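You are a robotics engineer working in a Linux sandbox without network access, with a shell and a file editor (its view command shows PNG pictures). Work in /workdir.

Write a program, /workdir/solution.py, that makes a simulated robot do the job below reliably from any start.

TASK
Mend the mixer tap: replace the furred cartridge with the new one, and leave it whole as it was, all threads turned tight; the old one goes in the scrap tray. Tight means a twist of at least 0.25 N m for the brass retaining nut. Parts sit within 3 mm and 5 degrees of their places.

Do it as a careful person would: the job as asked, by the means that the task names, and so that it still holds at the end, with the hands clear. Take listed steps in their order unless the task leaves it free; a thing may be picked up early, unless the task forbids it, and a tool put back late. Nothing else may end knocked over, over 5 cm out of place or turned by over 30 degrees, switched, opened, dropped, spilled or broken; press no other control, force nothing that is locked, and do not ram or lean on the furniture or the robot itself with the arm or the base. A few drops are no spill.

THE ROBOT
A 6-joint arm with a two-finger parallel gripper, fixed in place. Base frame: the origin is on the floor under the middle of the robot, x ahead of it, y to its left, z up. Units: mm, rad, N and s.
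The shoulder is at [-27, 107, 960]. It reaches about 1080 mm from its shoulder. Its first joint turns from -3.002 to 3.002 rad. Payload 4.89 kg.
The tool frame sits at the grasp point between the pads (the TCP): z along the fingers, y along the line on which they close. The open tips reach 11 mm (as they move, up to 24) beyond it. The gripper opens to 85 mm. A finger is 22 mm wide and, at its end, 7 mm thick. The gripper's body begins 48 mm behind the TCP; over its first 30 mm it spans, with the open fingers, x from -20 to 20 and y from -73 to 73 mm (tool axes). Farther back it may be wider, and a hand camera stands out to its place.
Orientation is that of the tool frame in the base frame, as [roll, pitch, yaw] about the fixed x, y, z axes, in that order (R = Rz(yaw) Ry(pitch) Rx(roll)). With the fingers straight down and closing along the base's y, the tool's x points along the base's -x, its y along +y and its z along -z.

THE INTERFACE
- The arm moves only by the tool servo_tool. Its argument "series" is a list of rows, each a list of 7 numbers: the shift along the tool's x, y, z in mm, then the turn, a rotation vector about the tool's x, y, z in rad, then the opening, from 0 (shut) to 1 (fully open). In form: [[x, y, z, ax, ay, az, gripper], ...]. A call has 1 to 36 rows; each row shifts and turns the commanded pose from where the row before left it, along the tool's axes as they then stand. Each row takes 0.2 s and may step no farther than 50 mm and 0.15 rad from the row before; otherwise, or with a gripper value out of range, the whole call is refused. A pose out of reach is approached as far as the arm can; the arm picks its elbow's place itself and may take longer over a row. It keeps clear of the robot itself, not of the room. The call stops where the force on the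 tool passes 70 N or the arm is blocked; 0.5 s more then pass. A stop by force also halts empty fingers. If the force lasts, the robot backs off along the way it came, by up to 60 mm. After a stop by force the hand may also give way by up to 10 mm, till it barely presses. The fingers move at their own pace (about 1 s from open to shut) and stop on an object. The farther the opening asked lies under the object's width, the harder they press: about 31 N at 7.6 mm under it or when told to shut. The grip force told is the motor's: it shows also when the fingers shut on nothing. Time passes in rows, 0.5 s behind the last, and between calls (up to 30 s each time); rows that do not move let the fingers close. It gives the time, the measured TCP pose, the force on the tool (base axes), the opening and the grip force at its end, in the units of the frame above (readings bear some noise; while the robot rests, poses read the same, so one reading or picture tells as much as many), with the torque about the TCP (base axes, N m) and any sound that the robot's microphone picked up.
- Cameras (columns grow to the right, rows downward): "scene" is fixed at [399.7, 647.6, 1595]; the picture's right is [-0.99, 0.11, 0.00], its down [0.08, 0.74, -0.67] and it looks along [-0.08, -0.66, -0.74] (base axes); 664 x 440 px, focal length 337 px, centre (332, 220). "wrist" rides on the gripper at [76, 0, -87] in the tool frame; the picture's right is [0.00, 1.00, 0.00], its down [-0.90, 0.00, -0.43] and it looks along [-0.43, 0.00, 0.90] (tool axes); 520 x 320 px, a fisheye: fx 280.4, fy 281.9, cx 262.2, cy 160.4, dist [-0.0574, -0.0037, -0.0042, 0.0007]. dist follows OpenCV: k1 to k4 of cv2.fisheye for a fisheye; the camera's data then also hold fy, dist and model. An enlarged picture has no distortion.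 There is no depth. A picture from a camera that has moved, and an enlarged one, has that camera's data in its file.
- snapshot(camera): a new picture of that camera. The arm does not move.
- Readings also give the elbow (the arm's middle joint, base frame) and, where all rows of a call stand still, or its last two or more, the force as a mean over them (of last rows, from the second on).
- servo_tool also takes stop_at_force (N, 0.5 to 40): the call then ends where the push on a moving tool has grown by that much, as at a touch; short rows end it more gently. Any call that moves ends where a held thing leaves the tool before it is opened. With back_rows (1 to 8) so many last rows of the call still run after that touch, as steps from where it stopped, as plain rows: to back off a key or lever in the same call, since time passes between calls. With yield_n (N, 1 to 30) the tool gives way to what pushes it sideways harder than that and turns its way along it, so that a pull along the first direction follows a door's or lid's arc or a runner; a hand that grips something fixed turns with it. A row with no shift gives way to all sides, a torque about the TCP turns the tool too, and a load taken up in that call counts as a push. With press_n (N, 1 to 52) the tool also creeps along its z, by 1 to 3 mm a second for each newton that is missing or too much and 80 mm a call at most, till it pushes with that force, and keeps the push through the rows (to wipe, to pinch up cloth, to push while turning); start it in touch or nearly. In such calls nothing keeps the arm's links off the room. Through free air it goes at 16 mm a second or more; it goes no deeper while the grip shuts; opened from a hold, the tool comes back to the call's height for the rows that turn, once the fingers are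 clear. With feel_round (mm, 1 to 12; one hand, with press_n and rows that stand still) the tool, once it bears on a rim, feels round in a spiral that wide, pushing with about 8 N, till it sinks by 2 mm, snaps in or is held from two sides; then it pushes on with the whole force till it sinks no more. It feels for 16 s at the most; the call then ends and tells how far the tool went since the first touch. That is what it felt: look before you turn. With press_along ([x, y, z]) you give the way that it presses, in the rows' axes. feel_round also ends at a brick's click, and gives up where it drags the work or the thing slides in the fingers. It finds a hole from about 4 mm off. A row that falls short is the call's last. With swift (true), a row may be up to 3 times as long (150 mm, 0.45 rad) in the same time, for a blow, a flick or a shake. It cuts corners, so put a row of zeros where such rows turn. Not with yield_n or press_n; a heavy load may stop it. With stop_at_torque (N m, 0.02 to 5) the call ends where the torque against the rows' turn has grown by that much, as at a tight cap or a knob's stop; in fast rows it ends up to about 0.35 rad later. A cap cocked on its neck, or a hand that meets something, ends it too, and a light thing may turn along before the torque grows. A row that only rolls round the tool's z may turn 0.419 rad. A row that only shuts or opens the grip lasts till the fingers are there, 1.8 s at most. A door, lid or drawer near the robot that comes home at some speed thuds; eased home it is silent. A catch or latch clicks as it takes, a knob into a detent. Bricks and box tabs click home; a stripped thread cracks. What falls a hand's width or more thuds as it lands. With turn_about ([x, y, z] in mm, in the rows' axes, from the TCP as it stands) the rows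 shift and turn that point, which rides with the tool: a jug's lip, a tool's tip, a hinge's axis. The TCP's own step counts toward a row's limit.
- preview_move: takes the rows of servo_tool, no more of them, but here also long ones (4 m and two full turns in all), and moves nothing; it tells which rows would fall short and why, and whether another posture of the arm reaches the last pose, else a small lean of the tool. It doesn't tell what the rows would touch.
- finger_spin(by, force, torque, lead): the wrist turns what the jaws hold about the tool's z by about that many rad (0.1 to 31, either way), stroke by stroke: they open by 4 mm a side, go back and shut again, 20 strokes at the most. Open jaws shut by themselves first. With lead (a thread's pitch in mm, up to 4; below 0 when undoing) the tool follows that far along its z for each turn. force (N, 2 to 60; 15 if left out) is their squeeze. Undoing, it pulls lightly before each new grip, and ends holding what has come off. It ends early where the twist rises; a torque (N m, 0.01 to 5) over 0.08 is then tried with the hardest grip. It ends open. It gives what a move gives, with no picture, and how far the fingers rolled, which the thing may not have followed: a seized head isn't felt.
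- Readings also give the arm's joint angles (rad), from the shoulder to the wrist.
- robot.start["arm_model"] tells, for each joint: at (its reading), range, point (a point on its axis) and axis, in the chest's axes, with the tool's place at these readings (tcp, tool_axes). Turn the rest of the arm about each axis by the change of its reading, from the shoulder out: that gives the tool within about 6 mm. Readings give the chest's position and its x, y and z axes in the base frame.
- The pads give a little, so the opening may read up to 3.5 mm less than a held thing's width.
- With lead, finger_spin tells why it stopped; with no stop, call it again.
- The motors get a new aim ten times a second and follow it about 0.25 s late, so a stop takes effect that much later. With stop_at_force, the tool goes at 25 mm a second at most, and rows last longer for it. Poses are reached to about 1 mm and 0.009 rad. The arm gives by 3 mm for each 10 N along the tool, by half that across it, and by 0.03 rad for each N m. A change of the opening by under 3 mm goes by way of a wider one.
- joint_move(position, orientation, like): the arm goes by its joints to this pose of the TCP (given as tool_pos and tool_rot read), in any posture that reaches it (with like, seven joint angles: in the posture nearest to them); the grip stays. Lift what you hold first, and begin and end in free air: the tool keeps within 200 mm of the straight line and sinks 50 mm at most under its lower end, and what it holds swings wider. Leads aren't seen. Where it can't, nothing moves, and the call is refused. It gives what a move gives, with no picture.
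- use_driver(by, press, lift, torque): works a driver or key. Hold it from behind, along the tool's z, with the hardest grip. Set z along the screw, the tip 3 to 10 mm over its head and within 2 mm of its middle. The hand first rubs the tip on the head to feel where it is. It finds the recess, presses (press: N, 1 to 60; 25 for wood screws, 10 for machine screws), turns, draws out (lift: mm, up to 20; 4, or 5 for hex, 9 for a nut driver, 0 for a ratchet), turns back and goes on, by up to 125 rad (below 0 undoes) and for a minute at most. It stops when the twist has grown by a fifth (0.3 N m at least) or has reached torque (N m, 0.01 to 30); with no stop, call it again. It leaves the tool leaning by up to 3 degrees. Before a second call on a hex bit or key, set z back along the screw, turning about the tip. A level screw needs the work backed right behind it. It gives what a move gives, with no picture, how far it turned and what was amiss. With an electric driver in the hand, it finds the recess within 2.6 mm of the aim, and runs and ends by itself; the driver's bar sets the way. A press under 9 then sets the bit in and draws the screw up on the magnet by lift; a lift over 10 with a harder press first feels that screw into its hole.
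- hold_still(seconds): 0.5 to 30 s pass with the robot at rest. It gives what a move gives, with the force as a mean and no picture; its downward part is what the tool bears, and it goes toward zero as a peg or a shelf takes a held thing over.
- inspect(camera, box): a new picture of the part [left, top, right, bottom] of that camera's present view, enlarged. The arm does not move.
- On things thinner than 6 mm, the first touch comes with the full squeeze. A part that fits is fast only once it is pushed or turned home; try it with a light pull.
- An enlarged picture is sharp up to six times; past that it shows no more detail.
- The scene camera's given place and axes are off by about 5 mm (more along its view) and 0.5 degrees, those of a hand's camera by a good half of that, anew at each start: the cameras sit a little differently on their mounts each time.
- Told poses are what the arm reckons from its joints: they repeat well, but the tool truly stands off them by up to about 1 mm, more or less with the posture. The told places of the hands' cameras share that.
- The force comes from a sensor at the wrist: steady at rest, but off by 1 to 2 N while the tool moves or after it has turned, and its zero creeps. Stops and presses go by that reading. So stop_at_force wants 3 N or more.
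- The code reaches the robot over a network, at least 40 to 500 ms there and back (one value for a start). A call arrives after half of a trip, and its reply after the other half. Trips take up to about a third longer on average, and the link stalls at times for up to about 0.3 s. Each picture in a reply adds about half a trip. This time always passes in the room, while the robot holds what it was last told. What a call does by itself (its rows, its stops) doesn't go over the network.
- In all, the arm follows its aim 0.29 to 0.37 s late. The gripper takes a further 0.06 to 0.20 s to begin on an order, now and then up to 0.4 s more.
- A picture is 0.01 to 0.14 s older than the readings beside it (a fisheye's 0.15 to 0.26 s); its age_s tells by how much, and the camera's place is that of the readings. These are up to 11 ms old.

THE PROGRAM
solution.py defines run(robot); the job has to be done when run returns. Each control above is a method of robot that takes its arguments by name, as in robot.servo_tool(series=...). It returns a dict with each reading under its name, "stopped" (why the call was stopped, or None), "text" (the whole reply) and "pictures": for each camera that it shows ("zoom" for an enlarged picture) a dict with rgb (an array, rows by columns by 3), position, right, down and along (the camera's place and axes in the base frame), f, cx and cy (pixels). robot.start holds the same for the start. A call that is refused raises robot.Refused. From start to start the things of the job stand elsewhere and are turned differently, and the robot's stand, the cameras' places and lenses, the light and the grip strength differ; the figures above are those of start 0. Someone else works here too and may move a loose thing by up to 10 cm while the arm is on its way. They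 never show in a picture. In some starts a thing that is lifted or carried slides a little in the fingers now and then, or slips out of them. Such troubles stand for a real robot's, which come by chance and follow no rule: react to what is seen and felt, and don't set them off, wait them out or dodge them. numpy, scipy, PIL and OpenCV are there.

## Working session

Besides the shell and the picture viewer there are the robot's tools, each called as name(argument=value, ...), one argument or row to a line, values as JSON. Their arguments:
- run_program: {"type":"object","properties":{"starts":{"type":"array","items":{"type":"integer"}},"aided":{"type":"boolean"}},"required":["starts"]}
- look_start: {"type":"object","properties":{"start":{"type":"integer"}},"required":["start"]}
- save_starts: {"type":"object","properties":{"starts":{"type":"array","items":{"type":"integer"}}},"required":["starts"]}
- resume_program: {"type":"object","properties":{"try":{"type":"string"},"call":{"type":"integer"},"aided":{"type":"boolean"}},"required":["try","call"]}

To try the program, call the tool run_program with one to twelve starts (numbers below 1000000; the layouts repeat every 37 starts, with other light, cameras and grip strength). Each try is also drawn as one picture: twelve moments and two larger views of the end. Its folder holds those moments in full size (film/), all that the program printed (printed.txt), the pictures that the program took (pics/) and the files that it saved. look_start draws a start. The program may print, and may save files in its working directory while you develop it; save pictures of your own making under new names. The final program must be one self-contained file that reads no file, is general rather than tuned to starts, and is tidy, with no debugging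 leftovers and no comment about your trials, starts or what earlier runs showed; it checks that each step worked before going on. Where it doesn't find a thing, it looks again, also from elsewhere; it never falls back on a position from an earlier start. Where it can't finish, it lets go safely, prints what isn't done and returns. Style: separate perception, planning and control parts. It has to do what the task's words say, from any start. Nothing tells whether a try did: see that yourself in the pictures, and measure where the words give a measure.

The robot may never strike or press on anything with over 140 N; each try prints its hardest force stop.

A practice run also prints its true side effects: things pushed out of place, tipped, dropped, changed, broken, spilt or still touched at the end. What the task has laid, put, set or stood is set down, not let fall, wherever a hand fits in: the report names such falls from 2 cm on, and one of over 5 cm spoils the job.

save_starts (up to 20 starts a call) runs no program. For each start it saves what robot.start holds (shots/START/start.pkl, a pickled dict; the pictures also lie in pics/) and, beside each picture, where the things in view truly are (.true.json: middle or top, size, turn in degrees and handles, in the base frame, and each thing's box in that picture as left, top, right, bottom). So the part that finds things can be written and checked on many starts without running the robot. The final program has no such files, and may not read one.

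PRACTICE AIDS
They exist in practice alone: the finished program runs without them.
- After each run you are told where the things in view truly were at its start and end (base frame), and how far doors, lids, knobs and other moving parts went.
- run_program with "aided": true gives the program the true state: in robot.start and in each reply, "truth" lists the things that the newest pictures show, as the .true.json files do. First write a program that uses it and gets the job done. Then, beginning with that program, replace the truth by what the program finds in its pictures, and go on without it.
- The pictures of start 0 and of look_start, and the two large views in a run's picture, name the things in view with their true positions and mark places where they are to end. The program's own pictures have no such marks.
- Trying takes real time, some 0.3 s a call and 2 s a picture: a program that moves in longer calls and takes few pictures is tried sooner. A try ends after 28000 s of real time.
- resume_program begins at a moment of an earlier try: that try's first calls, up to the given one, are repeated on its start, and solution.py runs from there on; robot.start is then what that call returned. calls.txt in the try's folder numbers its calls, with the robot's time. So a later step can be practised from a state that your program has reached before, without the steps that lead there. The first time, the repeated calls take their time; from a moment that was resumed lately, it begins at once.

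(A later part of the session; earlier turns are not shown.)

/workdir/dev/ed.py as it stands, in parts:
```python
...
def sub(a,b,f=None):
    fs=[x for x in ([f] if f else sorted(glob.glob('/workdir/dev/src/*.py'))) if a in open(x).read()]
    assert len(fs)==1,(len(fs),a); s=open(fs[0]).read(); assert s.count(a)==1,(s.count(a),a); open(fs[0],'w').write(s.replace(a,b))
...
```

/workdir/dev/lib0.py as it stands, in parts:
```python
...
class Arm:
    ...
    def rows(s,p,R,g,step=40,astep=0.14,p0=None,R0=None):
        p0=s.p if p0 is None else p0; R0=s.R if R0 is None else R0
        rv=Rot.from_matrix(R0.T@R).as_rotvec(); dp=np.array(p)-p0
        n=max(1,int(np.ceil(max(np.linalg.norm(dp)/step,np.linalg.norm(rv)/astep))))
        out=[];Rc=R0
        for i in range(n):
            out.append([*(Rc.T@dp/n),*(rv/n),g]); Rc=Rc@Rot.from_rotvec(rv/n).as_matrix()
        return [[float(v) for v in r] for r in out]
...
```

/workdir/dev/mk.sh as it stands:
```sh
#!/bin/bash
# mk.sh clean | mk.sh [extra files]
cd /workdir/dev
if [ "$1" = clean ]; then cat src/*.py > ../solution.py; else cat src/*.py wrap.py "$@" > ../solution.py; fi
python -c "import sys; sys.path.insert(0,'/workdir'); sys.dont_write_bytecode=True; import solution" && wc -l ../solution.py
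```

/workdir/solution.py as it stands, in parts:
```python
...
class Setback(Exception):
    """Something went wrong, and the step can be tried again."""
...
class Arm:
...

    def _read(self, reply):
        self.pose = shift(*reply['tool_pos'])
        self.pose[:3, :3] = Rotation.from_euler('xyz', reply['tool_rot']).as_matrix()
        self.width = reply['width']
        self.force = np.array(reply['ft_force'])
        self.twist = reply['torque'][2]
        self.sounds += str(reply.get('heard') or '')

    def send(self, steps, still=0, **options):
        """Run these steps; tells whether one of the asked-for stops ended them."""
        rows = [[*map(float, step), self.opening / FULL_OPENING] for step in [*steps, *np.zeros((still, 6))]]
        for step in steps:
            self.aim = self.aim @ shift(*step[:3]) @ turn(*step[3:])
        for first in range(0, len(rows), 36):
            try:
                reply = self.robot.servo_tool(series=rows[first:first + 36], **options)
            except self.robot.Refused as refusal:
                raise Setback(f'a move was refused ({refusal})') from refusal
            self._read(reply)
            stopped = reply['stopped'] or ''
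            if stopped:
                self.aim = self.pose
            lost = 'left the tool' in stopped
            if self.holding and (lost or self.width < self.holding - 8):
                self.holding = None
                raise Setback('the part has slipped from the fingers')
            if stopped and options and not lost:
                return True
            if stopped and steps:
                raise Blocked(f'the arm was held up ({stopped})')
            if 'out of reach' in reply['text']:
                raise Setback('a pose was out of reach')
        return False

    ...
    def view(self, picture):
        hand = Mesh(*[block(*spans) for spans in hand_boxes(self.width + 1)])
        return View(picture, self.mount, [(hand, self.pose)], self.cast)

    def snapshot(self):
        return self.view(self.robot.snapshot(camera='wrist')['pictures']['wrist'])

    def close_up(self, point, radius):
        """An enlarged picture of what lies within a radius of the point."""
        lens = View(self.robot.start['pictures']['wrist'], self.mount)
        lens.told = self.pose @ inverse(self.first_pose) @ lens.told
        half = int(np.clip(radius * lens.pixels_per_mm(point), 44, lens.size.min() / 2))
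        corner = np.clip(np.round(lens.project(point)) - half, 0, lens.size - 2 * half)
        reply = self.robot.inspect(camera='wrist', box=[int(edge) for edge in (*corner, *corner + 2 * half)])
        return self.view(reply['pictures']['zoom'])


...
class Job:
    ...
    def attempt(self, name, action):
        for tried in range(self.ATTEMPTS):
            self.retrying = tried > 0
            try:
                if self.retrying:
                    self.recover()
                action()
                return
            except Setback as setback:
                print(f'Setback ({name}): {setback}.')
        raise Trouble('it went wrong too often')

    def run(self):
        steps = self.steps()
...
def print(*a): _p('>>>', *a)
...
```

```bash
cd /workdir/dev; cat src/35_scene.py src/38_parts_seen.py
```

```text
# ---- Colours

TINTS = {'red': ((1, -1, 0), 0.5), 'blue': ((-1, 0, 1), 0.18), 'brass': ((0, 1, -1), 0.52)}
BOARD_HUE = np.array([-0.03, 0.06, -0.03])


def tint_strength(log, tint):
    return log @ np.array(TINTS[tint][0], np.float32)


def tinted(log, tint):
    return tint_strength(log, tint) > TINTS[tint][1]


def colour_agrees(view, part, pose, screens):
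    """Whether the surface of a part in this pose shows the part's colour."""
    radii, heights = (part.width / 2 - 1, part.width / 2 - 3), np.linspace(*part.band, 4)
    points = apply(pose, np.concatenate([loop(r, z)[::3] for r in radii for z in heights]))
    colours = sample(view.log, view.project(points[view.shows(points, screens)]))
    if len(colours) < 10:
        return False
    return tinted(colours, part.tint).mean() > 0.25 if part.tint else tinted(colours, 'blue').mean() < 0.25


def pixel_grid(view):
    return np.dstack(np.meshgrid(*(np.arange(n) for n in view.size)))


def silhouettes(view, placed):
    """A mask of the pixels that these placed meshes cover, roughly."""
    mask = np.zeros(view.rgb.shape[:2], np.uint8)
    for mesh, pose in placed:
        for skin in mesh.skins:
            pixels = view.project(apply(pose, np.concatenate(skin)))
            cv2.fillConvexPoly(mask, cv2.convexHull(pixels.astype(np.int32)), 1)
    return cv2.dilate(mask, np.ones((7, 7))) > 0


def changed(view, earlier, level):
    """A mask of what differs from an earlier view that was taken from about the same place."""
    before = sample(earlier.log, earlier.project(view.on_level(pixel_grid(view), level)))
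    before = before + np.median(view.log - before, axis=(0, 1))
    near = np.ones((3, 3))
    return np.maximum(view.log - cv2.dilate(before, near), cv2.erode(before, near) - view.log).max(-1) > 0.13


def patches(views, masks, level):
    """Where the masks' patches lie on a level; those that are large and that several views agree on come first."""
    found = []
    for view, mask in zip(views, masks):
        mask = cv2.morphologyEx(mask.astype(np.uint8), cv2.MORPH_CLOSE, np.ones((5, 5)))
        _, _, stats, centres = cv2.connectedComponentsWithStats(mask)
        found += [(view.on_level(centre, level), np.sqrt(area))
                  for centre, area in zip(centres[1:], stats[1:, cv2.CC_STAT_AREA]) if area >= 12]
    while found:
        points, weights = (np.array(column) for column in zip(*found))
        near = length(points[:, None] - points) < 35
        group = near[np.argmax(near @ weights)]
        yield np.average(points[group], axis=0, weights=weights[group])
        found = list(itertools.compress(found, ~group))


# ---- The board, the leaflet and the tray

def plan_grid(frame, xs, ys, cell):
    x, y = np.meshgrid(np.arange(*xs, cell), np.arange(*ys, cell))
    return apply(frame, np.dstack([x, y, np.zeros_like(x)]))


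def from_above(views, points, measure, screens=()):
    """The sum over the views of a colour measure at a grid of points."""
    return sum(view.shows(points.reshape(-1, 3), screens).reshape(points.shape[:2])
               * measure(sample(view.log, view.project(points))) for view in views).astype(np.float32)


def best_match(plan, pattern, radius, cell, angles):
    """Where, and turned how, a pattern (a function of x and y) matches a plan view best: score, cell and angle."""
    steps = np.arange(-(radius // cell), radius // cell + 1) * cell
    x, y = np.meshgrid(steps, steps)
    matches = []
    for angle in angles:
        kernel = pattern(x * np.cos(angle) + y * np.sin(angle), y * np.cos(angle) - x * np.sin(angle))
        scores = cv2.filter2D(plan, -1, kernel / np.abs(kernel).sum(), borderType=cv2.BORDER_CONSTANT)
        _, score, _, (column, row) = cv2.minMaxLoc(scores)
        matches.append((score, (row, column), angle))
    return max(matches)


def find_board(views, levels):
    """The likeliest pose of the green board on the wood, as the frame of a tap whose spout faces the robot."""
    half_x, half_y = np.ptp(BOARD[0]) / 2, np.ptp(BOARD[1]) / 2

    def pattern(x, y):
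        outside = np.maximum(abs(x) - half_x, abs(y) - half_y)
        return np.clip(-outside / 5, -1, 1) * (outside < 40) * ((abs(y) > PLATE[1][1]) | (outside > -20))

    def green(log):
        return np.clip(log[..., 1] - np.maximum(log[..., 0], log[..., 2] - 0.1), -0.15, 0.15)

    matches = []
    for level in levels:
        points = plan_grid(shift(z=level), (100, 1300), (-1000, 1000), 10)
        score, cell, angle = best_match(from_above(views, points, green), pattern, 340, 10, np.arange(0, 180, 3) * DEG)
        matches.append((score, tuple(points[cell]), angle))
    _, middle, angle = max(matches)
    to_robot = np.arctan2(-middle[1], -middle[0])
    return shift(*middle) @ turn(z=to_robot + wrap(angle - to_robot, np.pi)) @ shift(x=-np.mean(BOARD[0]))


def colour_cast(view, board):
    """By how much the light and the camera tint the board."""
    points = plan_grid(board, *BOARD[:2], 10).reshape(-1, 3)
    colours = sample(view.log, view.project(points[view.shows(points)]))
    return np.median(colours - colours.mean(1, keepdims=True), axis=0) - BOARD_HUE


def find_leaflet(views, board, screens):
    """The pose of the front foot of the pale leaflet that stands behind the board, or None."""
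    def pattern(x, y):
        return np.clip(-x / 4, -1, 1) * (abs(x) < 28) * (abs(y) < LEAFLET[1][1])

    table = board @ shift(z=BOARD[2][0])
    beside = apply(table, [(x, y, 0) for x in range(-70, 120, 10) for y in (-300, 290)])
    wood = np.median([tint_strength(sample(view.log, view.project(beside)), 'blue') for view in views])
    points = plan_grid(table, (-420, BOARD[0][0] - 8), (-600, 600), 4)
    pale = wood + 0.2
    plan = from_above(views, points, lambda log: np.clip((tint_strength(log, 'blue') - pale) * 10, -1, 1), screens)
    score, cell, angle = best_match(plan, pattern, 220, 4, np.arange(-40, 41) * DEG)
    return moved_to(board @ turn(z=angle), points[cell]) if score > 0.5 else None


def find_tray(views, level, screens):
    masks = [tinted(view.log, 'red') for view in views]
    for point in itertools.islice(patches(views, masks, level + TRAY_MESH.middle[2]), 3):
        poses = [shift(*point[:2], level) @ turn(z=angle) for angle in np.arange(0, 180, 5) * DEG]
        clearest = sorted(views, key=lambda view: -view.shows(apply(poses[0], TRAY_MESH.corners), screens).mean()
                          * view.pixels_per_mm(point))
        fit = search(clearest, TRAY_MESH, poses, 40, screens=screens)[0]
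        if fit.quality > 0.4 and fit.seen > 250:
            return levelled(at_height(fit.pose, level))
    return None


# ---- Fine marks

def find_dots(view, lever, reach):
    """The pixels of the lever's red and blue dots, sought within `reach` mm of where they are expected."""
    cell = 0.2
    steps = np.arange(-20, 21) * cell
    radius = np.hypot(*np.meshgrid(steps, steps))
    dot, rim = radius < 2, (radius > 2.9) & (radius < 4)
    grids, plans, scores = [], [], []
    for tint, spot in LEVER_DOTS.items():
        grids.append(plan_grid(lever @ shift(*spot), (-reach - 4, reach + 4), (-reach - 4, reach + 4), cell))
        plans.append(tint_strength(sample(view.log, view.project(grids[-1])), tint))
        scores.append(cv2.filter2D(plans[-1], -1, dot / dot.sum() - rim / rim.sum())[20:-20, 20:-20])
    _, score, _, (column, row) = cv2.minMaxLoc(np.minimum(*scores))
    if score < 0.12:
        return None
    window = np.s_[row:row + 41, column:column + 41]
    middles = []
    for grid, plan in zip(grids, plans):
        halfway = (np.median(plan[window][dot]) + np.median(plan[window][rim])) / 2
        middles.append(grid[window][(plan[window] > halfway) & (radius < 3.4)].mean(0))
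    return view.project(middles)


def solve_mount(sightings, lever):
    """From views of the lever's dots: how the hand camera sits on its mount, the lever's pose, and the misfits."""
    def poses(x):
        return shift(*x[:3]) @ turn(*x[3:6] / 1000), lever @ shift(*x[6:9]) @ turn(z=x[9] / 100)

    def misfits(x):
        mount, pose = poses(x)
        dots = apply(pose, list(LEVER_DOTS.values()))
        for view, _ in sightings:
            view.mount = mount
        return np.array([(view.project(dots) - pixels) / view.pixels_per_mm(dots[0]) for view, pixels in sightings])

    usual = np.array([3, 3, 3, 6, 6, 6, 30, 30, 30, 5])
    x = least_squares(lambda x: np.r_[misfits(x).ravel() / 0.2, x / usual], np.zeros(10), loss='soft_l1').x
    return *poses(x), length(misfits(x)).max(1)


def align_teeth(view, pose):
    """The ring's pose, turned about its axis so that a tooth lies on its x axis."""
    angles = np.arange(720) * np.pi / 360
    rim = np.array([np.c_[r * np.cos(angles), r * np.sin(angles), np.full(720, RING.band[1])] for r in (15.4, 15.8)])
    redness = tint_strength(sample(view.log, view.project(apply(pose, rim))), 'red').mean(0)
    return pose @ turn(z=np.angle(redness @ np.exp(1j * RING_TEETH * angles)) / RING_TEETH)


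def align_marks(view, part, pose):
    """A cartridge's pose, turned by a quarter if that brings its y axis onto the dark marks on its shoulder."""
    def darkness(option):
        contrasts = [0.1]
        for side in (90, 270):
            points = np.array([apply(option @ turn(z=(side + aside) * DEG), [(r, 0, 42.2) for r in (13.5, 15, 16.3)])
                               for aside in (0, -17, 17)])
            seen = view.shows(points.reshape(-1, 3), [(part.mesh, option)]).reshape(3, 3).all(0)
            if seen.any():
                mark, *beside = sample(view.log, view.project(points[:, seen]))[..., 2].mean(1)
                contrasts.append(min(beside) - mark)
        return max(contrasts)

    return max((pose, pose @ turn(z=np.pi / 2)), key=darkness)


# ---- The tap and its parts

GOOD_FIT = 0.58
SEATED = (2, 2, 4, 0.05, 0.05, 0.2)
IN_FINGERS = (8, 1, 8, 0.02, 0.3, 0.3)


def convincing(part, fit):
    """The ring's teeth blur its outline, so less is asked of it."""
    return fit.quality > (0.7 if part is RING else 1) * GOOD_FIT


def on_axis(part, pose):
    """Whether a part with this pose in the tap's frame has at least entered its close fit."""
    return length(place(pose)[:2]) < 2.4 and lean(pose) < 4 * DEG and -3 < pose[2, 3] - part.seat < part.entry


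def well_seated(part, pose):
    """Whether a part with this pose in the tap's frame is in its place."""
    twist = 0 if part in (DOME, NUT) else abs(wrap(heading(pose), part.period))
    return length(place(pose) - part.seat * UP) < 2.4 and lean(pose) < 3.5 * DEG and twist < 3.5 * DEG


def spun(pose, period, step=7.5 * DEG):
    """The pose turned about its own axis through one period, the small turns first."""
    return [pose @ turn(z=angle) for angle in sorted(wrap(np.arange(0, period - 1e-6, step), period), key=abs)]


def rocked(mesh, pose, angles):
    """The pose leant by these angles in eight directions about the mesh's middle."""
    middle = shift(*apply(pose, mesh.middle))
    return [middle @ turn(angle * np.cos(way), angle * np.sin(way)) @ inverse(middle) @ pose
            for angle in angles for way in np.arange(8) * np.pi / 4]


def resting(mesh, attitude, point):
    """The pose in which a mesh with this attitude rests on a level surface, its middle over the point."""
    attitude = moved_to(attitude, (0, 0, 0))
    return moved_to(attitude, point - np.r_[apply(attitude, mesh.middle)[:2], mesh.lowest(attitude)])


def ways_to_tumble(part, middle, count=100):
    """Poses with this middle, their axes spread evenly over all directions."""
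    axes = [turn(z=n * 137.5 * DEG) @ turn(y=np.arccos(1 - (2 * n + 1) / count)) for n in range(count)]
    step = 20 * DEG if part in (NUT, LEVER) else part.period
    return [shift(*middle) @ pose @ shift(*-part.mesh.middle)
            for axis in axes for pose in spun(axis, part.period, step)]


def ways_to_lie(part, point):
    attitudes = spun(np.eye(4), part.period)
    for fall in part.falls:
        attitudes += [spin @ fall for spin in spun(np.eye(4), part.period if fall is ON_HEAD else 2 * np.pi)]
    return [resting(part.mesh, attitude, point) for attitude in attitudes]


def ways_to_perch(part, seat):
    return [shift(z=above) @ pose for upright in spun(seat, part.period, 15 * DEG)
            for pose in [upright, *rocked(part.mesh, upright, (16 * DEG, 32 * DEG))]
            for above in range(0, int(TAP_HEIGHT - part.seat), 9)]


def best_of(view, part, fits, screens):
    fits = [fit for fit in fits if colour_agrees(view, part, fit.pose, screens)]
    if not fits:
        return Fit(np.eye(4))
    best = max(fits, key=lambda fit: fit.evidence)
    if part is RING:
        best.pose = align_teeth(view, best.pose)
    elif part in (OLD, NEW):
        best.pose = align_marks(view, part, best.pose)
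    return best


def steadied(view, part, fit, believed):
    """Keep what a picture cannot tell: the turn by whole periods, and the distance of a part that has not moved."""
    middle = apply(fit.pose, part.mesh.middle)
    sight, offset = unit(middle - view.eye), apply(believed, part.mesh.middle) - middle
    farther = offset @ sight
    if abs(farther) < (16 if part is RING else 3) and length(offset - farther * sight) < 1.3:
        fit.pose = shift(*farther * sight) @ fit.pose
    angle = heading(inverse(fit.pose) @ believed)
    fit.pose = fit.pose @ turn(z=angle - wrap(angle, part.period))
    return fit


def fit_standing(view, part, pose, screens):
    """A part that stands about where it is believed to."""
    fits = search([view], part.mesh, spun(pose, part.period)[:5], 12, screens=screens, keep=2)
    return steadied(view, part, best_of(view, part, fits, screens), pose)


def fit_anyhow(views, part, rough_fits, screens):
    """Settle between rough fits with a second view; the part may lie the other way round or lean on something."""
    def best():
        return max(fits, key=lambda fit: fit.evidence).pose

    def refined(poses, spread):
        return [refine(views, part.mesh, pose, FREE, screens=screens, spread=spread) for pose in poses]

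    fits = refined([fit.pose for fit in rough_fits], 3)
    fits += refined([best() @ shift(z=sum(part.band)) @ ON_HEAD], 3)
    for angles in ((12 * DEG, 24 * DEG), (6 * DEG,)):
        sight = unit(views[0].eye - apply(best(), part.mesh.middle))
        guesses = [shift(*sight * nearer) @ pose for pose in [best(), *rocked(part.mesh, best(), angles)]
                   for nearer in (-6, 0, 6)]
        guesses.sort(key=lambda pose: -judge(views, part.mesh, pose, screens, spread=1.5).evidence)
        fits += refined(guesses[:3], 2)
    return best_of(views[0], part, fits, screens)


def recognise(views, part, rough_fits, screens):
    """The pose of a part in any attitude, or None. The more attitudes are tried, the more is asked of the fit."""
    fit = fit_anyhow(views, part, rough_fits, screens)
    if fit.quality > 0.3 and fit.weakest < 0.55:
        guesses = ways_to_tumble(part, apply(fit.pose, part.mesh.middle))
        rough_fits = search(views, part.mesh, guesses, 40, FREE, screens=screens, keep=8)
        tumbled = fit_anyhow(views, part, rough_fits[:4], screens)
        if tumbled.weakest > 0.6:
            return tumbled.pose
    return fit.pose if fit.quality > 0.53 and fit.weakest > 0.4 else None


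def fit_held(view, part, tool, in_hand, screens):
    """A part between the fingers, which may have slid or swung there."""
    grip = tool @ shift(z=fingertips(part.width) - 5)
    guesses = [grip @ shift(z=slide) @ turn(y=swing * DEG) @ inverse(grip) @ pose
               for pose in spun(tool @ in_hand, part.period)[:5]
               for swing in (0, 7, -7, 15, -15) for slide in np.arange(-4, part.sag + 10, 4)]
    fits = search([view], part.mesh, guesses, 10, IN_FINGERS, tool, screens)
    fit = steadied(view, part, best_of(view, part, fits, screens), tool @ in_hand)
    angle = heading(inverse(fit.pose) @ tool @ in_hand)
    if abs(angle) < 4 * DEG:
        fit.pose = fit.pose @ turn(z=angle / 2)
    return fit


def fit_on_tap(view, part, seat, screens):
    """A part that sits on its seat or is stuck above it."""
    guesses = [pose @ shift(z=above) for pose in spun(seat, part.period)[:8]
               for above in np.arange(0, part.entry + 4, 3)]
    fits = search([view], part.mesh, guesses, 2, SEATED, screens=screens)
    return steadied(view, part, best_of(view, part, fits, screens), seat)


def fit_tap(views, mesh, pose, reach, turns=(0,), heights=(0,), slack=SLIDING, screens=()):
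    guesses = [pose @ shift(z=z) @ turn(z=angle * DEG) for angle in turns for z in heights]
    return search(views, mesh, guesses, reach, slack, screens=screens, keep=2)[0]
```

```bash
cd /workdir/dev; cat src/40_planning.py
```

```text
# ======================================================================================================
# Planning
# ======================================================================================================

class World:
    """Where everything is believed to be."""

    def __init__(self):
        self.board = self.tap = self.tray = self.leaflet = None
        self.fitted = {part: shift(z=part.seat) for part in (OLD, NUT, DOME, RING, LEVER)}   # in the tap's frame
        self.loose = {}
        self.held = self.in_hand = None
        self.bumps = []    # where something unknown was met while putting a part down
        self.misses = []   # the tool poses of grasps that have just failed

    @property
    def level(self):
        return self.board[2, 3]

    def seat(self, part):
        return self.tap @ shift(z=part.seat)

    def enter(self, part, pose):
        """Note where a part has been seen."""
        self.forget(part)
        local = inverse(self.tap) @ pose
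        if on_axis(part, local):
            height = local[2, 3] if local[2, 3] > part.seat + 2.4 else part.seat
            self.fitted[part] = shift(z=height) @ turn(z=heading(local))
        else:
            self.loose[part] = pose

    def forget(self, part):
        self.fitted.pop(part, None)
        self.loose.pop(part, None)

    def tap_mesh(self, without=None):
        return Mesh.joined([(BODY_MESH, np.eye(4))]
                           + [(part.mesh, pose) for part, pose in self.fitted.items() if part is not without])

    def parts(self, without=None):
        poses = {**{part: self.tap @ pose for part, pose in self.fitted.items()}, **self.loose}
        return [(part, pose) for part, pose in poses.items() if part is not without]

    def meshes(self, without=None):
        fixed = ((BODY_MESH, self.tap), (TRAY_MESH, self.tray), (LEAFLET_MESH, self.leaflet))
        return ([(mesh, pose) for mesh, pose in fixed if pose is not None]
                + [(part.mesh, pose) for part, pose in self.parts(without)])

    def things(self, without=None):
        groups = [(BODY_SOLIDS, self.tap), (TRAY_SOLIDS, self.tray), ([box(*LEAFLET)], self.leaflet),
                  (WALLS, self.board), *(([drum(30, (0, 40))], bump) for bump in self.bumps)]
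        return Obstacles(groups + [(part.solids, pose) for part, pose in self.parts(without)])

    def ground(self):
        return Obstacles([([box(*BOARD), box(*BENCH)], self.board)])

    def on_bench(self, point):
        x, y, _ = apply(inverse(self.board), point)
        return BENCH[0][0] < x < BENCH[0][1] + 10 and abs(y) < BENCH[1][1]

    def surface_under(self, point):
        """The point, dropped onto the tap's plate, the tray's floor, the board or the table."""
        for frame, (xs, ys, zs) in ((self.tap, PLATE), (self.tray, TRAY_BOTTOM), (self.board, BOARD)):
            if frame is not None:
                x, y, _ = apply(inverse(frame), point)
                if xs[0] < x < xs[1] and ys[0] < y < ys[1]:
                    return apply(frame, (x, y, zs[1]))
        return np.r_[point[:2], self.level + BOARD[2][0]]

    def grounded(self, part, pose, eye):
        """A seen pose, moved along the line of sight onto the surface if it is all but there."""
        middle = apply(pose, part.mesh.middle)
        gap = part.mesh.lowest(pose) - self.surface_under(middle)[2]
        return shift(*-gap * (eye - middle) / (eye - middle)[2]) @ pose if abs(gap) < 2.5 else pose

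    def admits(self, part, pose):
        """Whether a part could be in this pose without being sunk into something else."""
        corners, middle = as_balls(apply(pose, part.mesh.corners)), apply(pose, part.mesh.middle)
        if middle[2] > self.level + OLD.seat:
            return part in (OLD, NEW) or self.things(without=part).gap(corners) > -8
        return self.ground().gap(corners) > -8 and self.things(without=part).gap(as_balls([middle])) > 0

    def inset(self, point):
        """How far the point lies inside the board's edge."""
        x, y, _ = apply(inverse(self.board), point)
        return min(x - BOARD[0][0], BOARD[0][1] - x, BOARD[1][1] - abs(y))

    def in_tray(self, part):
        if self.tray is None or part not in self.loose:
            return False
        local = apply(inverse(self.tray) @ self.loose[part], part.mesh.corners)
        return (abs(local[:, :2]) < (TRAY_BOTTOM[0][1], TRAY_BOTTOM[1][1])).all() and local[:, 2].min() < 8


class Obstacles:
    def __init__(self, groups):
        solids = [(inverse(pose @ own), half, rounding)
                  for members, pose in groups if pose is not None for own, half, rounding in members]
        self.frames, self.halves, self.roundings = (np.array(column) for column in zip(*solids))

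    def gap(self, balls):
        """The least distance from the solids to any of these balls (rows of x, y, z and radius)."""
        local = self.frames[:, :3, :3] @ balls[:, :3].T + self.frames[:, :3, 3:]
        x, y, z = np.moveaxis(abs(local) - self.halves[:, :, None], 1, 0)

        def corner(a, b):
            return np.hypot(np.maximum(a, 0), np.maximum(b, 0)) + np.minimum(np.maximum(a, b), 0)

        return (corner(corner(x, y) - self.roundings[:, None], z) - balls[:, 3]).min()


def as_balls(points):
    return np.c_[points, np.zeros(len(points))]


@functools.lru_cache(maxsize=None)
def hand_points(opening, spacing=13):
    grids = [np.meshgrid(*(np.linspace(*span, int(np.ptp(span) / (spacing if spans[2][1] > 0 else 13)) + 2)
                           for span in spans))
             for spans in hand_boxes(opening) + HAND_FITTINGS]
    return np.concatenate([np.reshape(grid, (3, -1)).T for grid in grids])


class Posture:
    """The arm, elbow up, with its tool in a given pose."""

    UPPER_ARM, FOREARM, OFFSET, WRIST, HAND = 425.0, 392.0, 134.0, 100.0, 242.0
    LONGEST, ROLL_LIMIT = 812.0, 2.95

    def __init__(self, shoulder, tool):
        self.shoulder, self.tool = shoulder, tool
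        wrist = apply(tool, (0, 0, -self.HAND)) - shoulder
        self.swing = np.arctan2(wrist[1], wrist[0]) - np.arcsin(min(1.0, self.OFFSET / length(wrist[:2])))
        self.outward, self.sideways = turn(z=self.swing)[:3, :2].T
        back = unit(np.cross(self.sideways, tool[:3, 2]))
        self.roll = np.arctan2(-back @ tool[:3, 1], back @ tool[:3, 0])
        self.forearm_end = wrist + self.WRIST * back - self.OFFSET * self.sideways
        self.span = length(self.forearm_end)
        self.ahead = self.forearm_end @ self.outward

    @property
    def possible(self):
        return 250 < self.span < self.LONGEST + 0.1 and self.ahead > 60 and abs(self.roll) < self.ROLL_LIMIT

    @property
    def headroom(self):
        """How much higher the tool could go."""
        return np.sqrt(max(0.0, self.LONGEST ** 2 - self.ahead ** 2)) - self.forearm_end[2]

    def balls(self, opening):
        """The hand, the wrist and the forearm."""
        cosine = (self.span ** 2 + self.UPPER_ARM ** 2 - self.FOREARM ** 2) / (2 * self.span * self.UPPER_ARM)
        rise = np.arctan2(self.forearm_end[2], self.ahead) + np.arccos(np.clip(cosine, -1, 1))
        elbow = self.shoulder + self.UPPER_ARM * (np.cos(rise) * self.outward + np.sin(rise) * UP)
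        end = self.shoulder + self.forearm_end
        links = ([(*apply(self.tool, (0, 0, -back)), radius)
                  for back, radius in ((120, 42), (150, 44), (180, 48), (215, 56), (260, 56))]
                 + [(*end + self.sideways * aside, 62) for aside in (70, 145)]
                 + [(*point, 62) for point in np.linspace(end, elbow, 6)])
        return np.r_[as_balls(apply(self.tool, hand_points(round(opening)))), links]


@dataclass
class Grasp:
    in_part: np.ndarray   # the tool's pose in the part's frame
    width: float
    opening: float


def grasp_pose(width, around, swing, height, depth):
    """The tool in a part's frame: fingers closing across the axis at a height, their tips `depth` beyond it."""
    return shift(z=height) @ turn(z=around) @ turn(y=swing) @ FINGERS_DOWN @ shift(z=depth - fingertips(width))


def usual_grasp(part, around=0.0, spare=16):
    """From straight above, as the part is held to be fitted."""
    return Grasp(grasp_pose(part.width, around, 0, part.tips, 0), part.width, part.width + spare)


def drawn_back(tool, distance=55):
    return tool @ shift(z=-distance)


CAMERA = np.array([76.0, 0.0, -87.0])
SIGHT = np.array([-np.sin(19 * DEG), 0.0, np.cos(19 * DEG)])
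CRUISE = 90       # the least height over the board at which anything is moved sideways
MOST_LEAN = 61 * DEG


class Planner:
    def __init__(self, world, shoulder):
        self.world = world
        self.shoulder = shoulder

    def posture(self, tool):
        return Posture(self.shoulder, tool)

    def lowered(self, tool):
        """The pose, brought down as far as is needed for the arm to reach it."""
        return shift(z=min(0, self.posture(tool).headroom)) @ tool

    def between(self, start, goal, step):
        """Poses on a straight way; the hand turns the way round that its wrist allows."""
        def split(tool):
            tilt = leaning(-tool[:3, 2])
            return np.r_[place(tool), rotation_vector(tilt), heading(inverse(tilt) @ tool)]

        first, last = self.posture(start), self.posture(goal)
        by_joints = (last.swing - last.roll) - (first.swing - first.roll)
        a, b = split(start), split(goal)
        b[6] = a[6] + by_joints + wrap(b[6] - a[6] - by_joints)
        count = int(max(length((b - a)[:3]) / step, (length((b - a)[3:6]) + abs(b[6] - a[6])) / 0.14)) + 1
        return [shift(*c[:3]) @ turn(*c[3:6]) @ turn(z=c[6]) @ FINGERS_DOWN for c in np.linspace(a, b, count + 1)]

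    def route(self, start, goal, opening, step):
        """The lowest clear way from above the start to above the goal, or None."""
        world = self.world
        things, ground = world.things(), world.ground()
        held = sagging = np.zeros((0, 3))
        if world.held:
            held = apply(world.in_hand, world.held.mesh.ends.mean(1)[::5])
            sagging = np.r_[held, held + (0, 0, world.held.sag)]

        def clear(tool, load, margin, cruise):
            posture = self.posture(tool)
            balls = np.r_[posture.balls(opening), as_balls(apply(tool, load))]
            return (posture.possible and balls[balls[:, 3] == 0, 2].min() > world.level + cruise
                    and min(things.gap(balls), ground.gap(balls)) > margin)

        for terms in ((sagging, 14, CRUISE), (sagging, 8, 45), (held, 3, 15)):
            for z in np.arange(min(start[2, 3], goal[2, 3]), max(start[2, 3], goal[2, 3], world.level + 350) + 1, 10):
                poses = self.between(*(at_height(end, max(z, end[2, 3])) for end in (start, goal)), step)
                poses = [self.lowered(pose) for pose in poses]
                if all(clear(pose, *terms) for pose in poses[-1:] + poses[:-1]):
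                    return poses
        return None

    def routes(self, start, goal, opening, step):
        """The legs of a way to the goal: straight if that is clear, or else by the open space before the board."""
        for stops in ([], *([pose] for pose in self.overview_poses(self.world.board))):
            legs = [self.route(a, b, opening, step) for a, b in zip([start, *stops], [*stops, goal])]
            if all(legs):
                return legs
        raise Setback('there is no clear way for the arm')

    def overview_poses(self, board):
        poses = []
        for aside in (0, 170, -170):
            options = (board @ shift(ahead, aside, 380) @ FINGERS_DOWN for ahead in (210, 250, 170, 300, 120, 360))
            poses += itertools.islice((pose for pose in options if self.posture(pose).possible), 1)
        return poses

    def viewpoint(self, point, azimuth, apart_from=None):
        """A pose from which the hand camera sees the point well, as near to the given side as can be."""
        things, ground, screens = self.world.things(), self.world.ground(), self.world.meshes()
        probes = point + loop(22, 5)[::6]
        options = []
        for distance, tilt, aside in itertools.product((240, 300, 380), (0, 15, 30, 45), range(-180, 180, 20)):
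            tool = turn(z=azimuth + aside * DEG) @ turn(y=tilt * DEG) @ FINGERS_DOWN
            tool = moved_to(tool, point - apply(tool, CAMERA + distance * SIGHT))
            options.append((distance / 2 + 1.5 * tilt + abs(aside) / 2, tool))
        options.sort(key=lambda option: option[0])
        for may_hide in (0, 0.5, 1):
            for _, tool in options:
                posture, eye = self.posture(tool), apply(tool, CAMERA)
                too_alike = apart_from is not None and unit(eye - point) @ unit(apart_from - point) > 0.9
                if too_alike or not posture.possible:
                    continue
                balls = posture.balls(FULL_OPENING)
                if things.gap(balls) > 16 and ground.gap(balls) > 40 and np.any(
                        [mesh.hides(pose, eye, probes) for mesh, pose in screens], 0).mean() <= may_hide:
                    return tool
        return None

    def room(self, tool, grasp, things):
        """The gap to other things while the hand comes to this pose and closes; below 0 if it cannot."""
        for miss in self.world.misses:
            change = inverse(miss) @ tool
            if length(place(change)) < 3 and min(abs(change[1, 1]), change[2, 2]) > np.cos(9 * DEG):
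                return -1
        ground = self.world.ground()
        gaps = []
        for back, opening in ((0, grasp.opening), (0, grasp.width), (25, grasp.opening), (55, grasp.opening)):
            posture = self.posture(drawn_back(tool, back))
            if not posture.possible:
                return -1
            balls = posture.balls(opening)
            gaps.append(things.gap(balls) - 1 - back / 14)
            if gaps[-1] < 0 or ground.gap(balls) < 1:
                return -1
        return min(gaps)

    def fitting_pose(self, part, in_hand, seat):
        """The tool's pose with the held part on its seat, the camera as near to the spout's side as can be."""
        poses = spun(seat, 2 * np.pi, part.period) if part in (OLD, NEW, NUT) else [seat]
        tools = [pose @ inverse(in_hand) for pose in poses]
        return min(tools, key=lambda tool: abs(wrap(heading(tool) - heading(seat))))

    def fitting_grasp(self, part, pose):
        """The best usual grasp of a loose part in this pose, or None if it lies so that there is none."""
        if lean(pose) > 30 * DEG:
            return None
        things = self.world.things(without=part)
        options = []
        for around, spare in itertools.product(np.arange(-180, 180, 60 if part is NUT else 15) * DEG, (16, 7)):
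            grasp = usual_grasp(part, around, spare)
            tool = pose @ grasp.in_part
            fitting = self.fitting_pose(part, inverse(grasp.in_part), self.world.seat(part))
            if part is LEVER and abs(np.sin(around)) > 0.3 or not self.posture(fitting).possible:
                continue
            room = self.room(tool, grasp, things)
            if room >= 0:
                turned = abs(self.posture(tool).roll) + 2 * abs(wrap(heading(fitting) - heading(self.world.tap)))
                askew = abs(np.sin(around)) if part is LEVER else 0
                options.append((turned + 4 * askew - 0.3 * min(room, 15) - 0.3 * spare, grasp))
        return min(options, key=lambda option: option[0])[1] if options else None

    @staticmethod
    def other_grasps(part, pose):
        """Grasps across the part's axis, from any side that the hand can lean to, with what each costs."""
        level_way = 0 if part is NUT else np.arctan2(pose[2, 1], pose[2, 0])
        low, high = part.band
        heights = (high - 12, high - 18) if part in (OLD, NEW) else ((low + high) / 2, low + 2, high - 2)
        for around, swing in itertools.product(range(0, 360, 30 if part is NUT else 15), range(-180, 180, 15)):
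            attitude = pose @ grasp_pose(0, level_way + around * DEG, swing * DEG, 0, 0)
            tilt, slope = lean(attitude @ FINGERS_DOWN), abs(attitude[2, 1])
            if tilt > MOST_LEAN or slope > 0.55:
                continue
            width = part.width / np.cos(30 * DEG) if part is NUT and around % 60 else part.width
            for (rank, height), depth, spare in itertools.product(enumerate(heights), (8, 3, 0), (16, 7)):
                grasp = Grasp(grasp_pose(width, level_way + around * DEG, swing * DEG, height, depth),
                              width, width + spare)
                yield tilt ** 2 + 2 * slope + 0.15 * rank - 0.04 * depth - 0.04 * spare, grasp

    @staticmethod
    def ways_to_put(part, pose, grasp):
        """Leans of the hand that bring the grasped part nearer to standing, with what each costs."""
        for tilt in np.arange(-60, 46, 15) * DEG:
            attitude = turn(y=tilt) @ FINGERS_DOWN @ inverse(grasp.in_part)
            if lean(attitude) < part.rights + DEG:
                yield tilt ** 2 + 2 * lean(attitude), attitude
            elif lean(pose) > 125 * DEG and abs(lean(attitude) - np.pi / 2) < DEG:
                top = part.mesh.lowest(FINGERS_DOWN @ moved_to(attitude, (0, 0, 0)))
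                if part is not LEVER or attitude[2, 0] > -0.2:
                    yield tilt ** 2 + 4 - 0.03 * top, attitude

    def workable(self, part, pose, options):
        """Those of the (cost, grasp, attitude) for which there is room to pick up and put down, the cheapest first."""
        things, itself = self.world.things(without=part), Obstacles([(part.solids, pose)])
        for _, grasp, attitude in sorted(options, key=lambda option: option[0]):
            tool = pose @ grasp.in_part
            put = resting(part.mesh, attitude, np.zeros(3)) @ grasp.in_part
            if (apply(put, hand_points(round(grasp.width)))[:, 2].min() > 1
                    and itself.gap(as_balls(apply(tool, hand_points(round(grasp.width + 5), 3)))) > 0.5
                    and self.room(tool, grasp, things) >= 0):
                yield grasp, attitude

    def rightings(self, part, pose):
        return self.workable(part, pose, [(cost + more, grasp, attitude)
                                          for cost, grasp in self.other_grasps(part, pose)
                                          for more, attitude in self.ways_to_put(part, pose, grasp)])

    def regrasp(self, part, pose):
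        """A grasp of a part that lies badly, and where to put it down: nearer to standing, or else with more room."""
        for grasp, attitude in itertools.islice(self.rightings(part, pose), 12):
            for goal in self.parkings(part, attitude, grasp):
                return grasp, goal
        shifts = self.workable(part, pose, [(cost, grasp, pose) for cost, grasp in self.other_grasps(part, pose)])
        for grasp, attitude in itertools.islice(shifts, 3):
            for goal in itertools.islice(self.parkings(part, attitude, grasp), 0, 120, 3):
                if next(self.rightings(part, goal), None):
                    return grasp, goal
        raise Setback(f'the {part.name} lies where the hand cannot get at it')

    def free_spots(self, part, radius, near):
        """Places on the board with room for something of this radius, the best first."""
        world = self.world
        things = world.things(without=part)
        options = []
        for x, y in itertools.product(*(np.arange(low + 30, high - 29, 10) for low, high in BOARD[:2])):
            point = apply(world.board, (x, y, 0))
            room = things.gap(np.array([[*point + 8 * UP, radius]]))
            rim = world.inset(point) - radius
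            span = self.posture(shift(*point + 130 * UP) @ FINGERS_DOWN).span
            if room > 10:
                options.append((0.12 * length((point - near)[:2]) - min(room, 38) - 0.4 * min(rim, 35)
                                + 0.4 * max(0, span - 760), point))
        spots = []
        for _, point in sorted(options, key=lambda option: option[0]):
            if all(length(point - other) > 18 for other in spots):
                spots.append(point)
        return spots

    def can_fetch(self, part, pose):
        """Whether a part that settles on its foot about here can be gripped from above, with some reach to spare."""
        return self.fitting_grasp(part, shift(*10 * self.posture(pose @ FINGERS_DOWN).outward) @ levelled(pose))

    def parkings(self, part, attitude, grasp):
        """Poses on the board, with this lean, in which the grasped part can be put down, the best first."""
        world = self.world
        things = world.things(without=part)
        stands = lean(attitude) < 60 * DEG
        radii = [part.width / 2] if stands else [part.mesh.radius + 15, part.width / 2 + 10]
        near = place(world.loose.get(part, world.tap))
        facing = heading(world.tap) - heading(attitude @ grasp.in_part)
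        spots = [spot for radius in radii for spot in self.free_spots(part, radius, near)[:30]]
        for margin, asides in ((12, (0,)), (12, range(-180, 180, 20)), (3, range(-180, 180, 20))):
            for point, aside in itertools.product(spots, sorted(asides, key=abs)):
                pose = turn(z=facing + aside * DEG) @ moved_to(attitude, (0, 0, 0))
                centre = apply(pose, (0, 0, np.mean(part.band)))
                pose = moved_to(pose, point - (*centre[:2], part.mesh.lowest(pose)))
                tool = shift(z=6) @ pose @ grasp.in_part
                if (self.posture(tool).headroom > 55 and self.room(tool, grasp, things) > margin
                        and things.gap(as_balls(apply(pose, part.mesh.ends.mean(1)))) > margin + 5
                        and (not stands or self.can_fetch(part, pose))):
                    yield pose

    def tray_pose(self, part, grasp):
        """The pose in which the grasped part is stood in the tray, away from where the tray overhangs the board."""
        world = self.world
        things = world.things(without=part)
        facing = heading(world.tap) - heading(grasp.in_part)
        points = apply(world.tray, list(itertools.product((0, 12, -12, 22, -22), (0, 12, -12), [TRAY_FLOOR])))
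        points = sorted(points, key=lambda point: length(point - points[0]) - 2 * min(world.inset(point), 25))
        for margin, point, aside in itertools.product((8, 2), points, sorted(range(-180, 180, 20), key=abs)):
            pose = shift(*point) @ turn(z=facing + aside * DEG)
            if self.room(pose @ grasp.in_part, grasp, things) > margin:
                return pose
        return None
```

```bash
cd /workdir/dev; python - <<'E'
from ed import *
sub('''            try:
                reply = self.robot.servo_tool(series=rows[first:first + 36], **options)
            except self.robot.Refused as refusal:
                raise Setback(f'a move was refused ({refusal})') from refusal
''','''            reply = self._call(self.robot.servo_tool, series=rows[first:first + 36], **options)
''')
sub('''    def _read(self, reply):
''','''    def _call(self, control, **arguments):
        try:
            return control(**arguments)
        except self.robot.Refused as refusal:
            raise Setback(f'a call was refused ({refusal})') from refusal

    def _read(self, reply):
''')
sub("self.view(self.robot.snapshot(camera='wrist')['pictures']['wrist'])","self.view(self._call(self.robot.snapshot, camera='wrist')['pictures']['wrist'])")
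sub('''        reply = self.robot.inspect(camera='wrist', box=[int(edge) for edge in (*corner, *corner + 2 * half)])
        return self.view(reply['pictures']['zoom'])
''','''        edges = [int(edge) for edge in (*corner, *corner + 2 * half)]
        return self.view(self._call(self.robot.inspect, camera='wrist', box=edges)['pictures']['zoom'])
''')
sub('''            except Setback as setback:
                print(f'Setback ({name}): {setback}.')
''','''            except Setback as setback:
                print(f'Setback ({name}): {setback}.')
            except (ValueError, ArithmeticError) as error:
                print(f'Setback ({name}): what was seen could not be worked out ({error}).')
''')
E
awk 'length>120{print FILENAME":"FNR": "$0}' src/*.py; ./mk.sh clean; python -m pyflakes ../solution.py 2>&1 | head; grep -n "open(\|pickle\|import os\|truth" ../solution.py | head; md5sum ../solution.py
```

```text
2153 ../solution.py
python3.13: No module named pyflakes
1470:    def open(self, opening=FULL_OPENING):
1566:        arm.open(opening)
1652:        arm.open(opening)
1743:        arm.open(grasp.opening)
1754:            arm.open(grasp.opening)
d2607abdde6b8babc496b5409ee2dcf7  ../solution.py
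```

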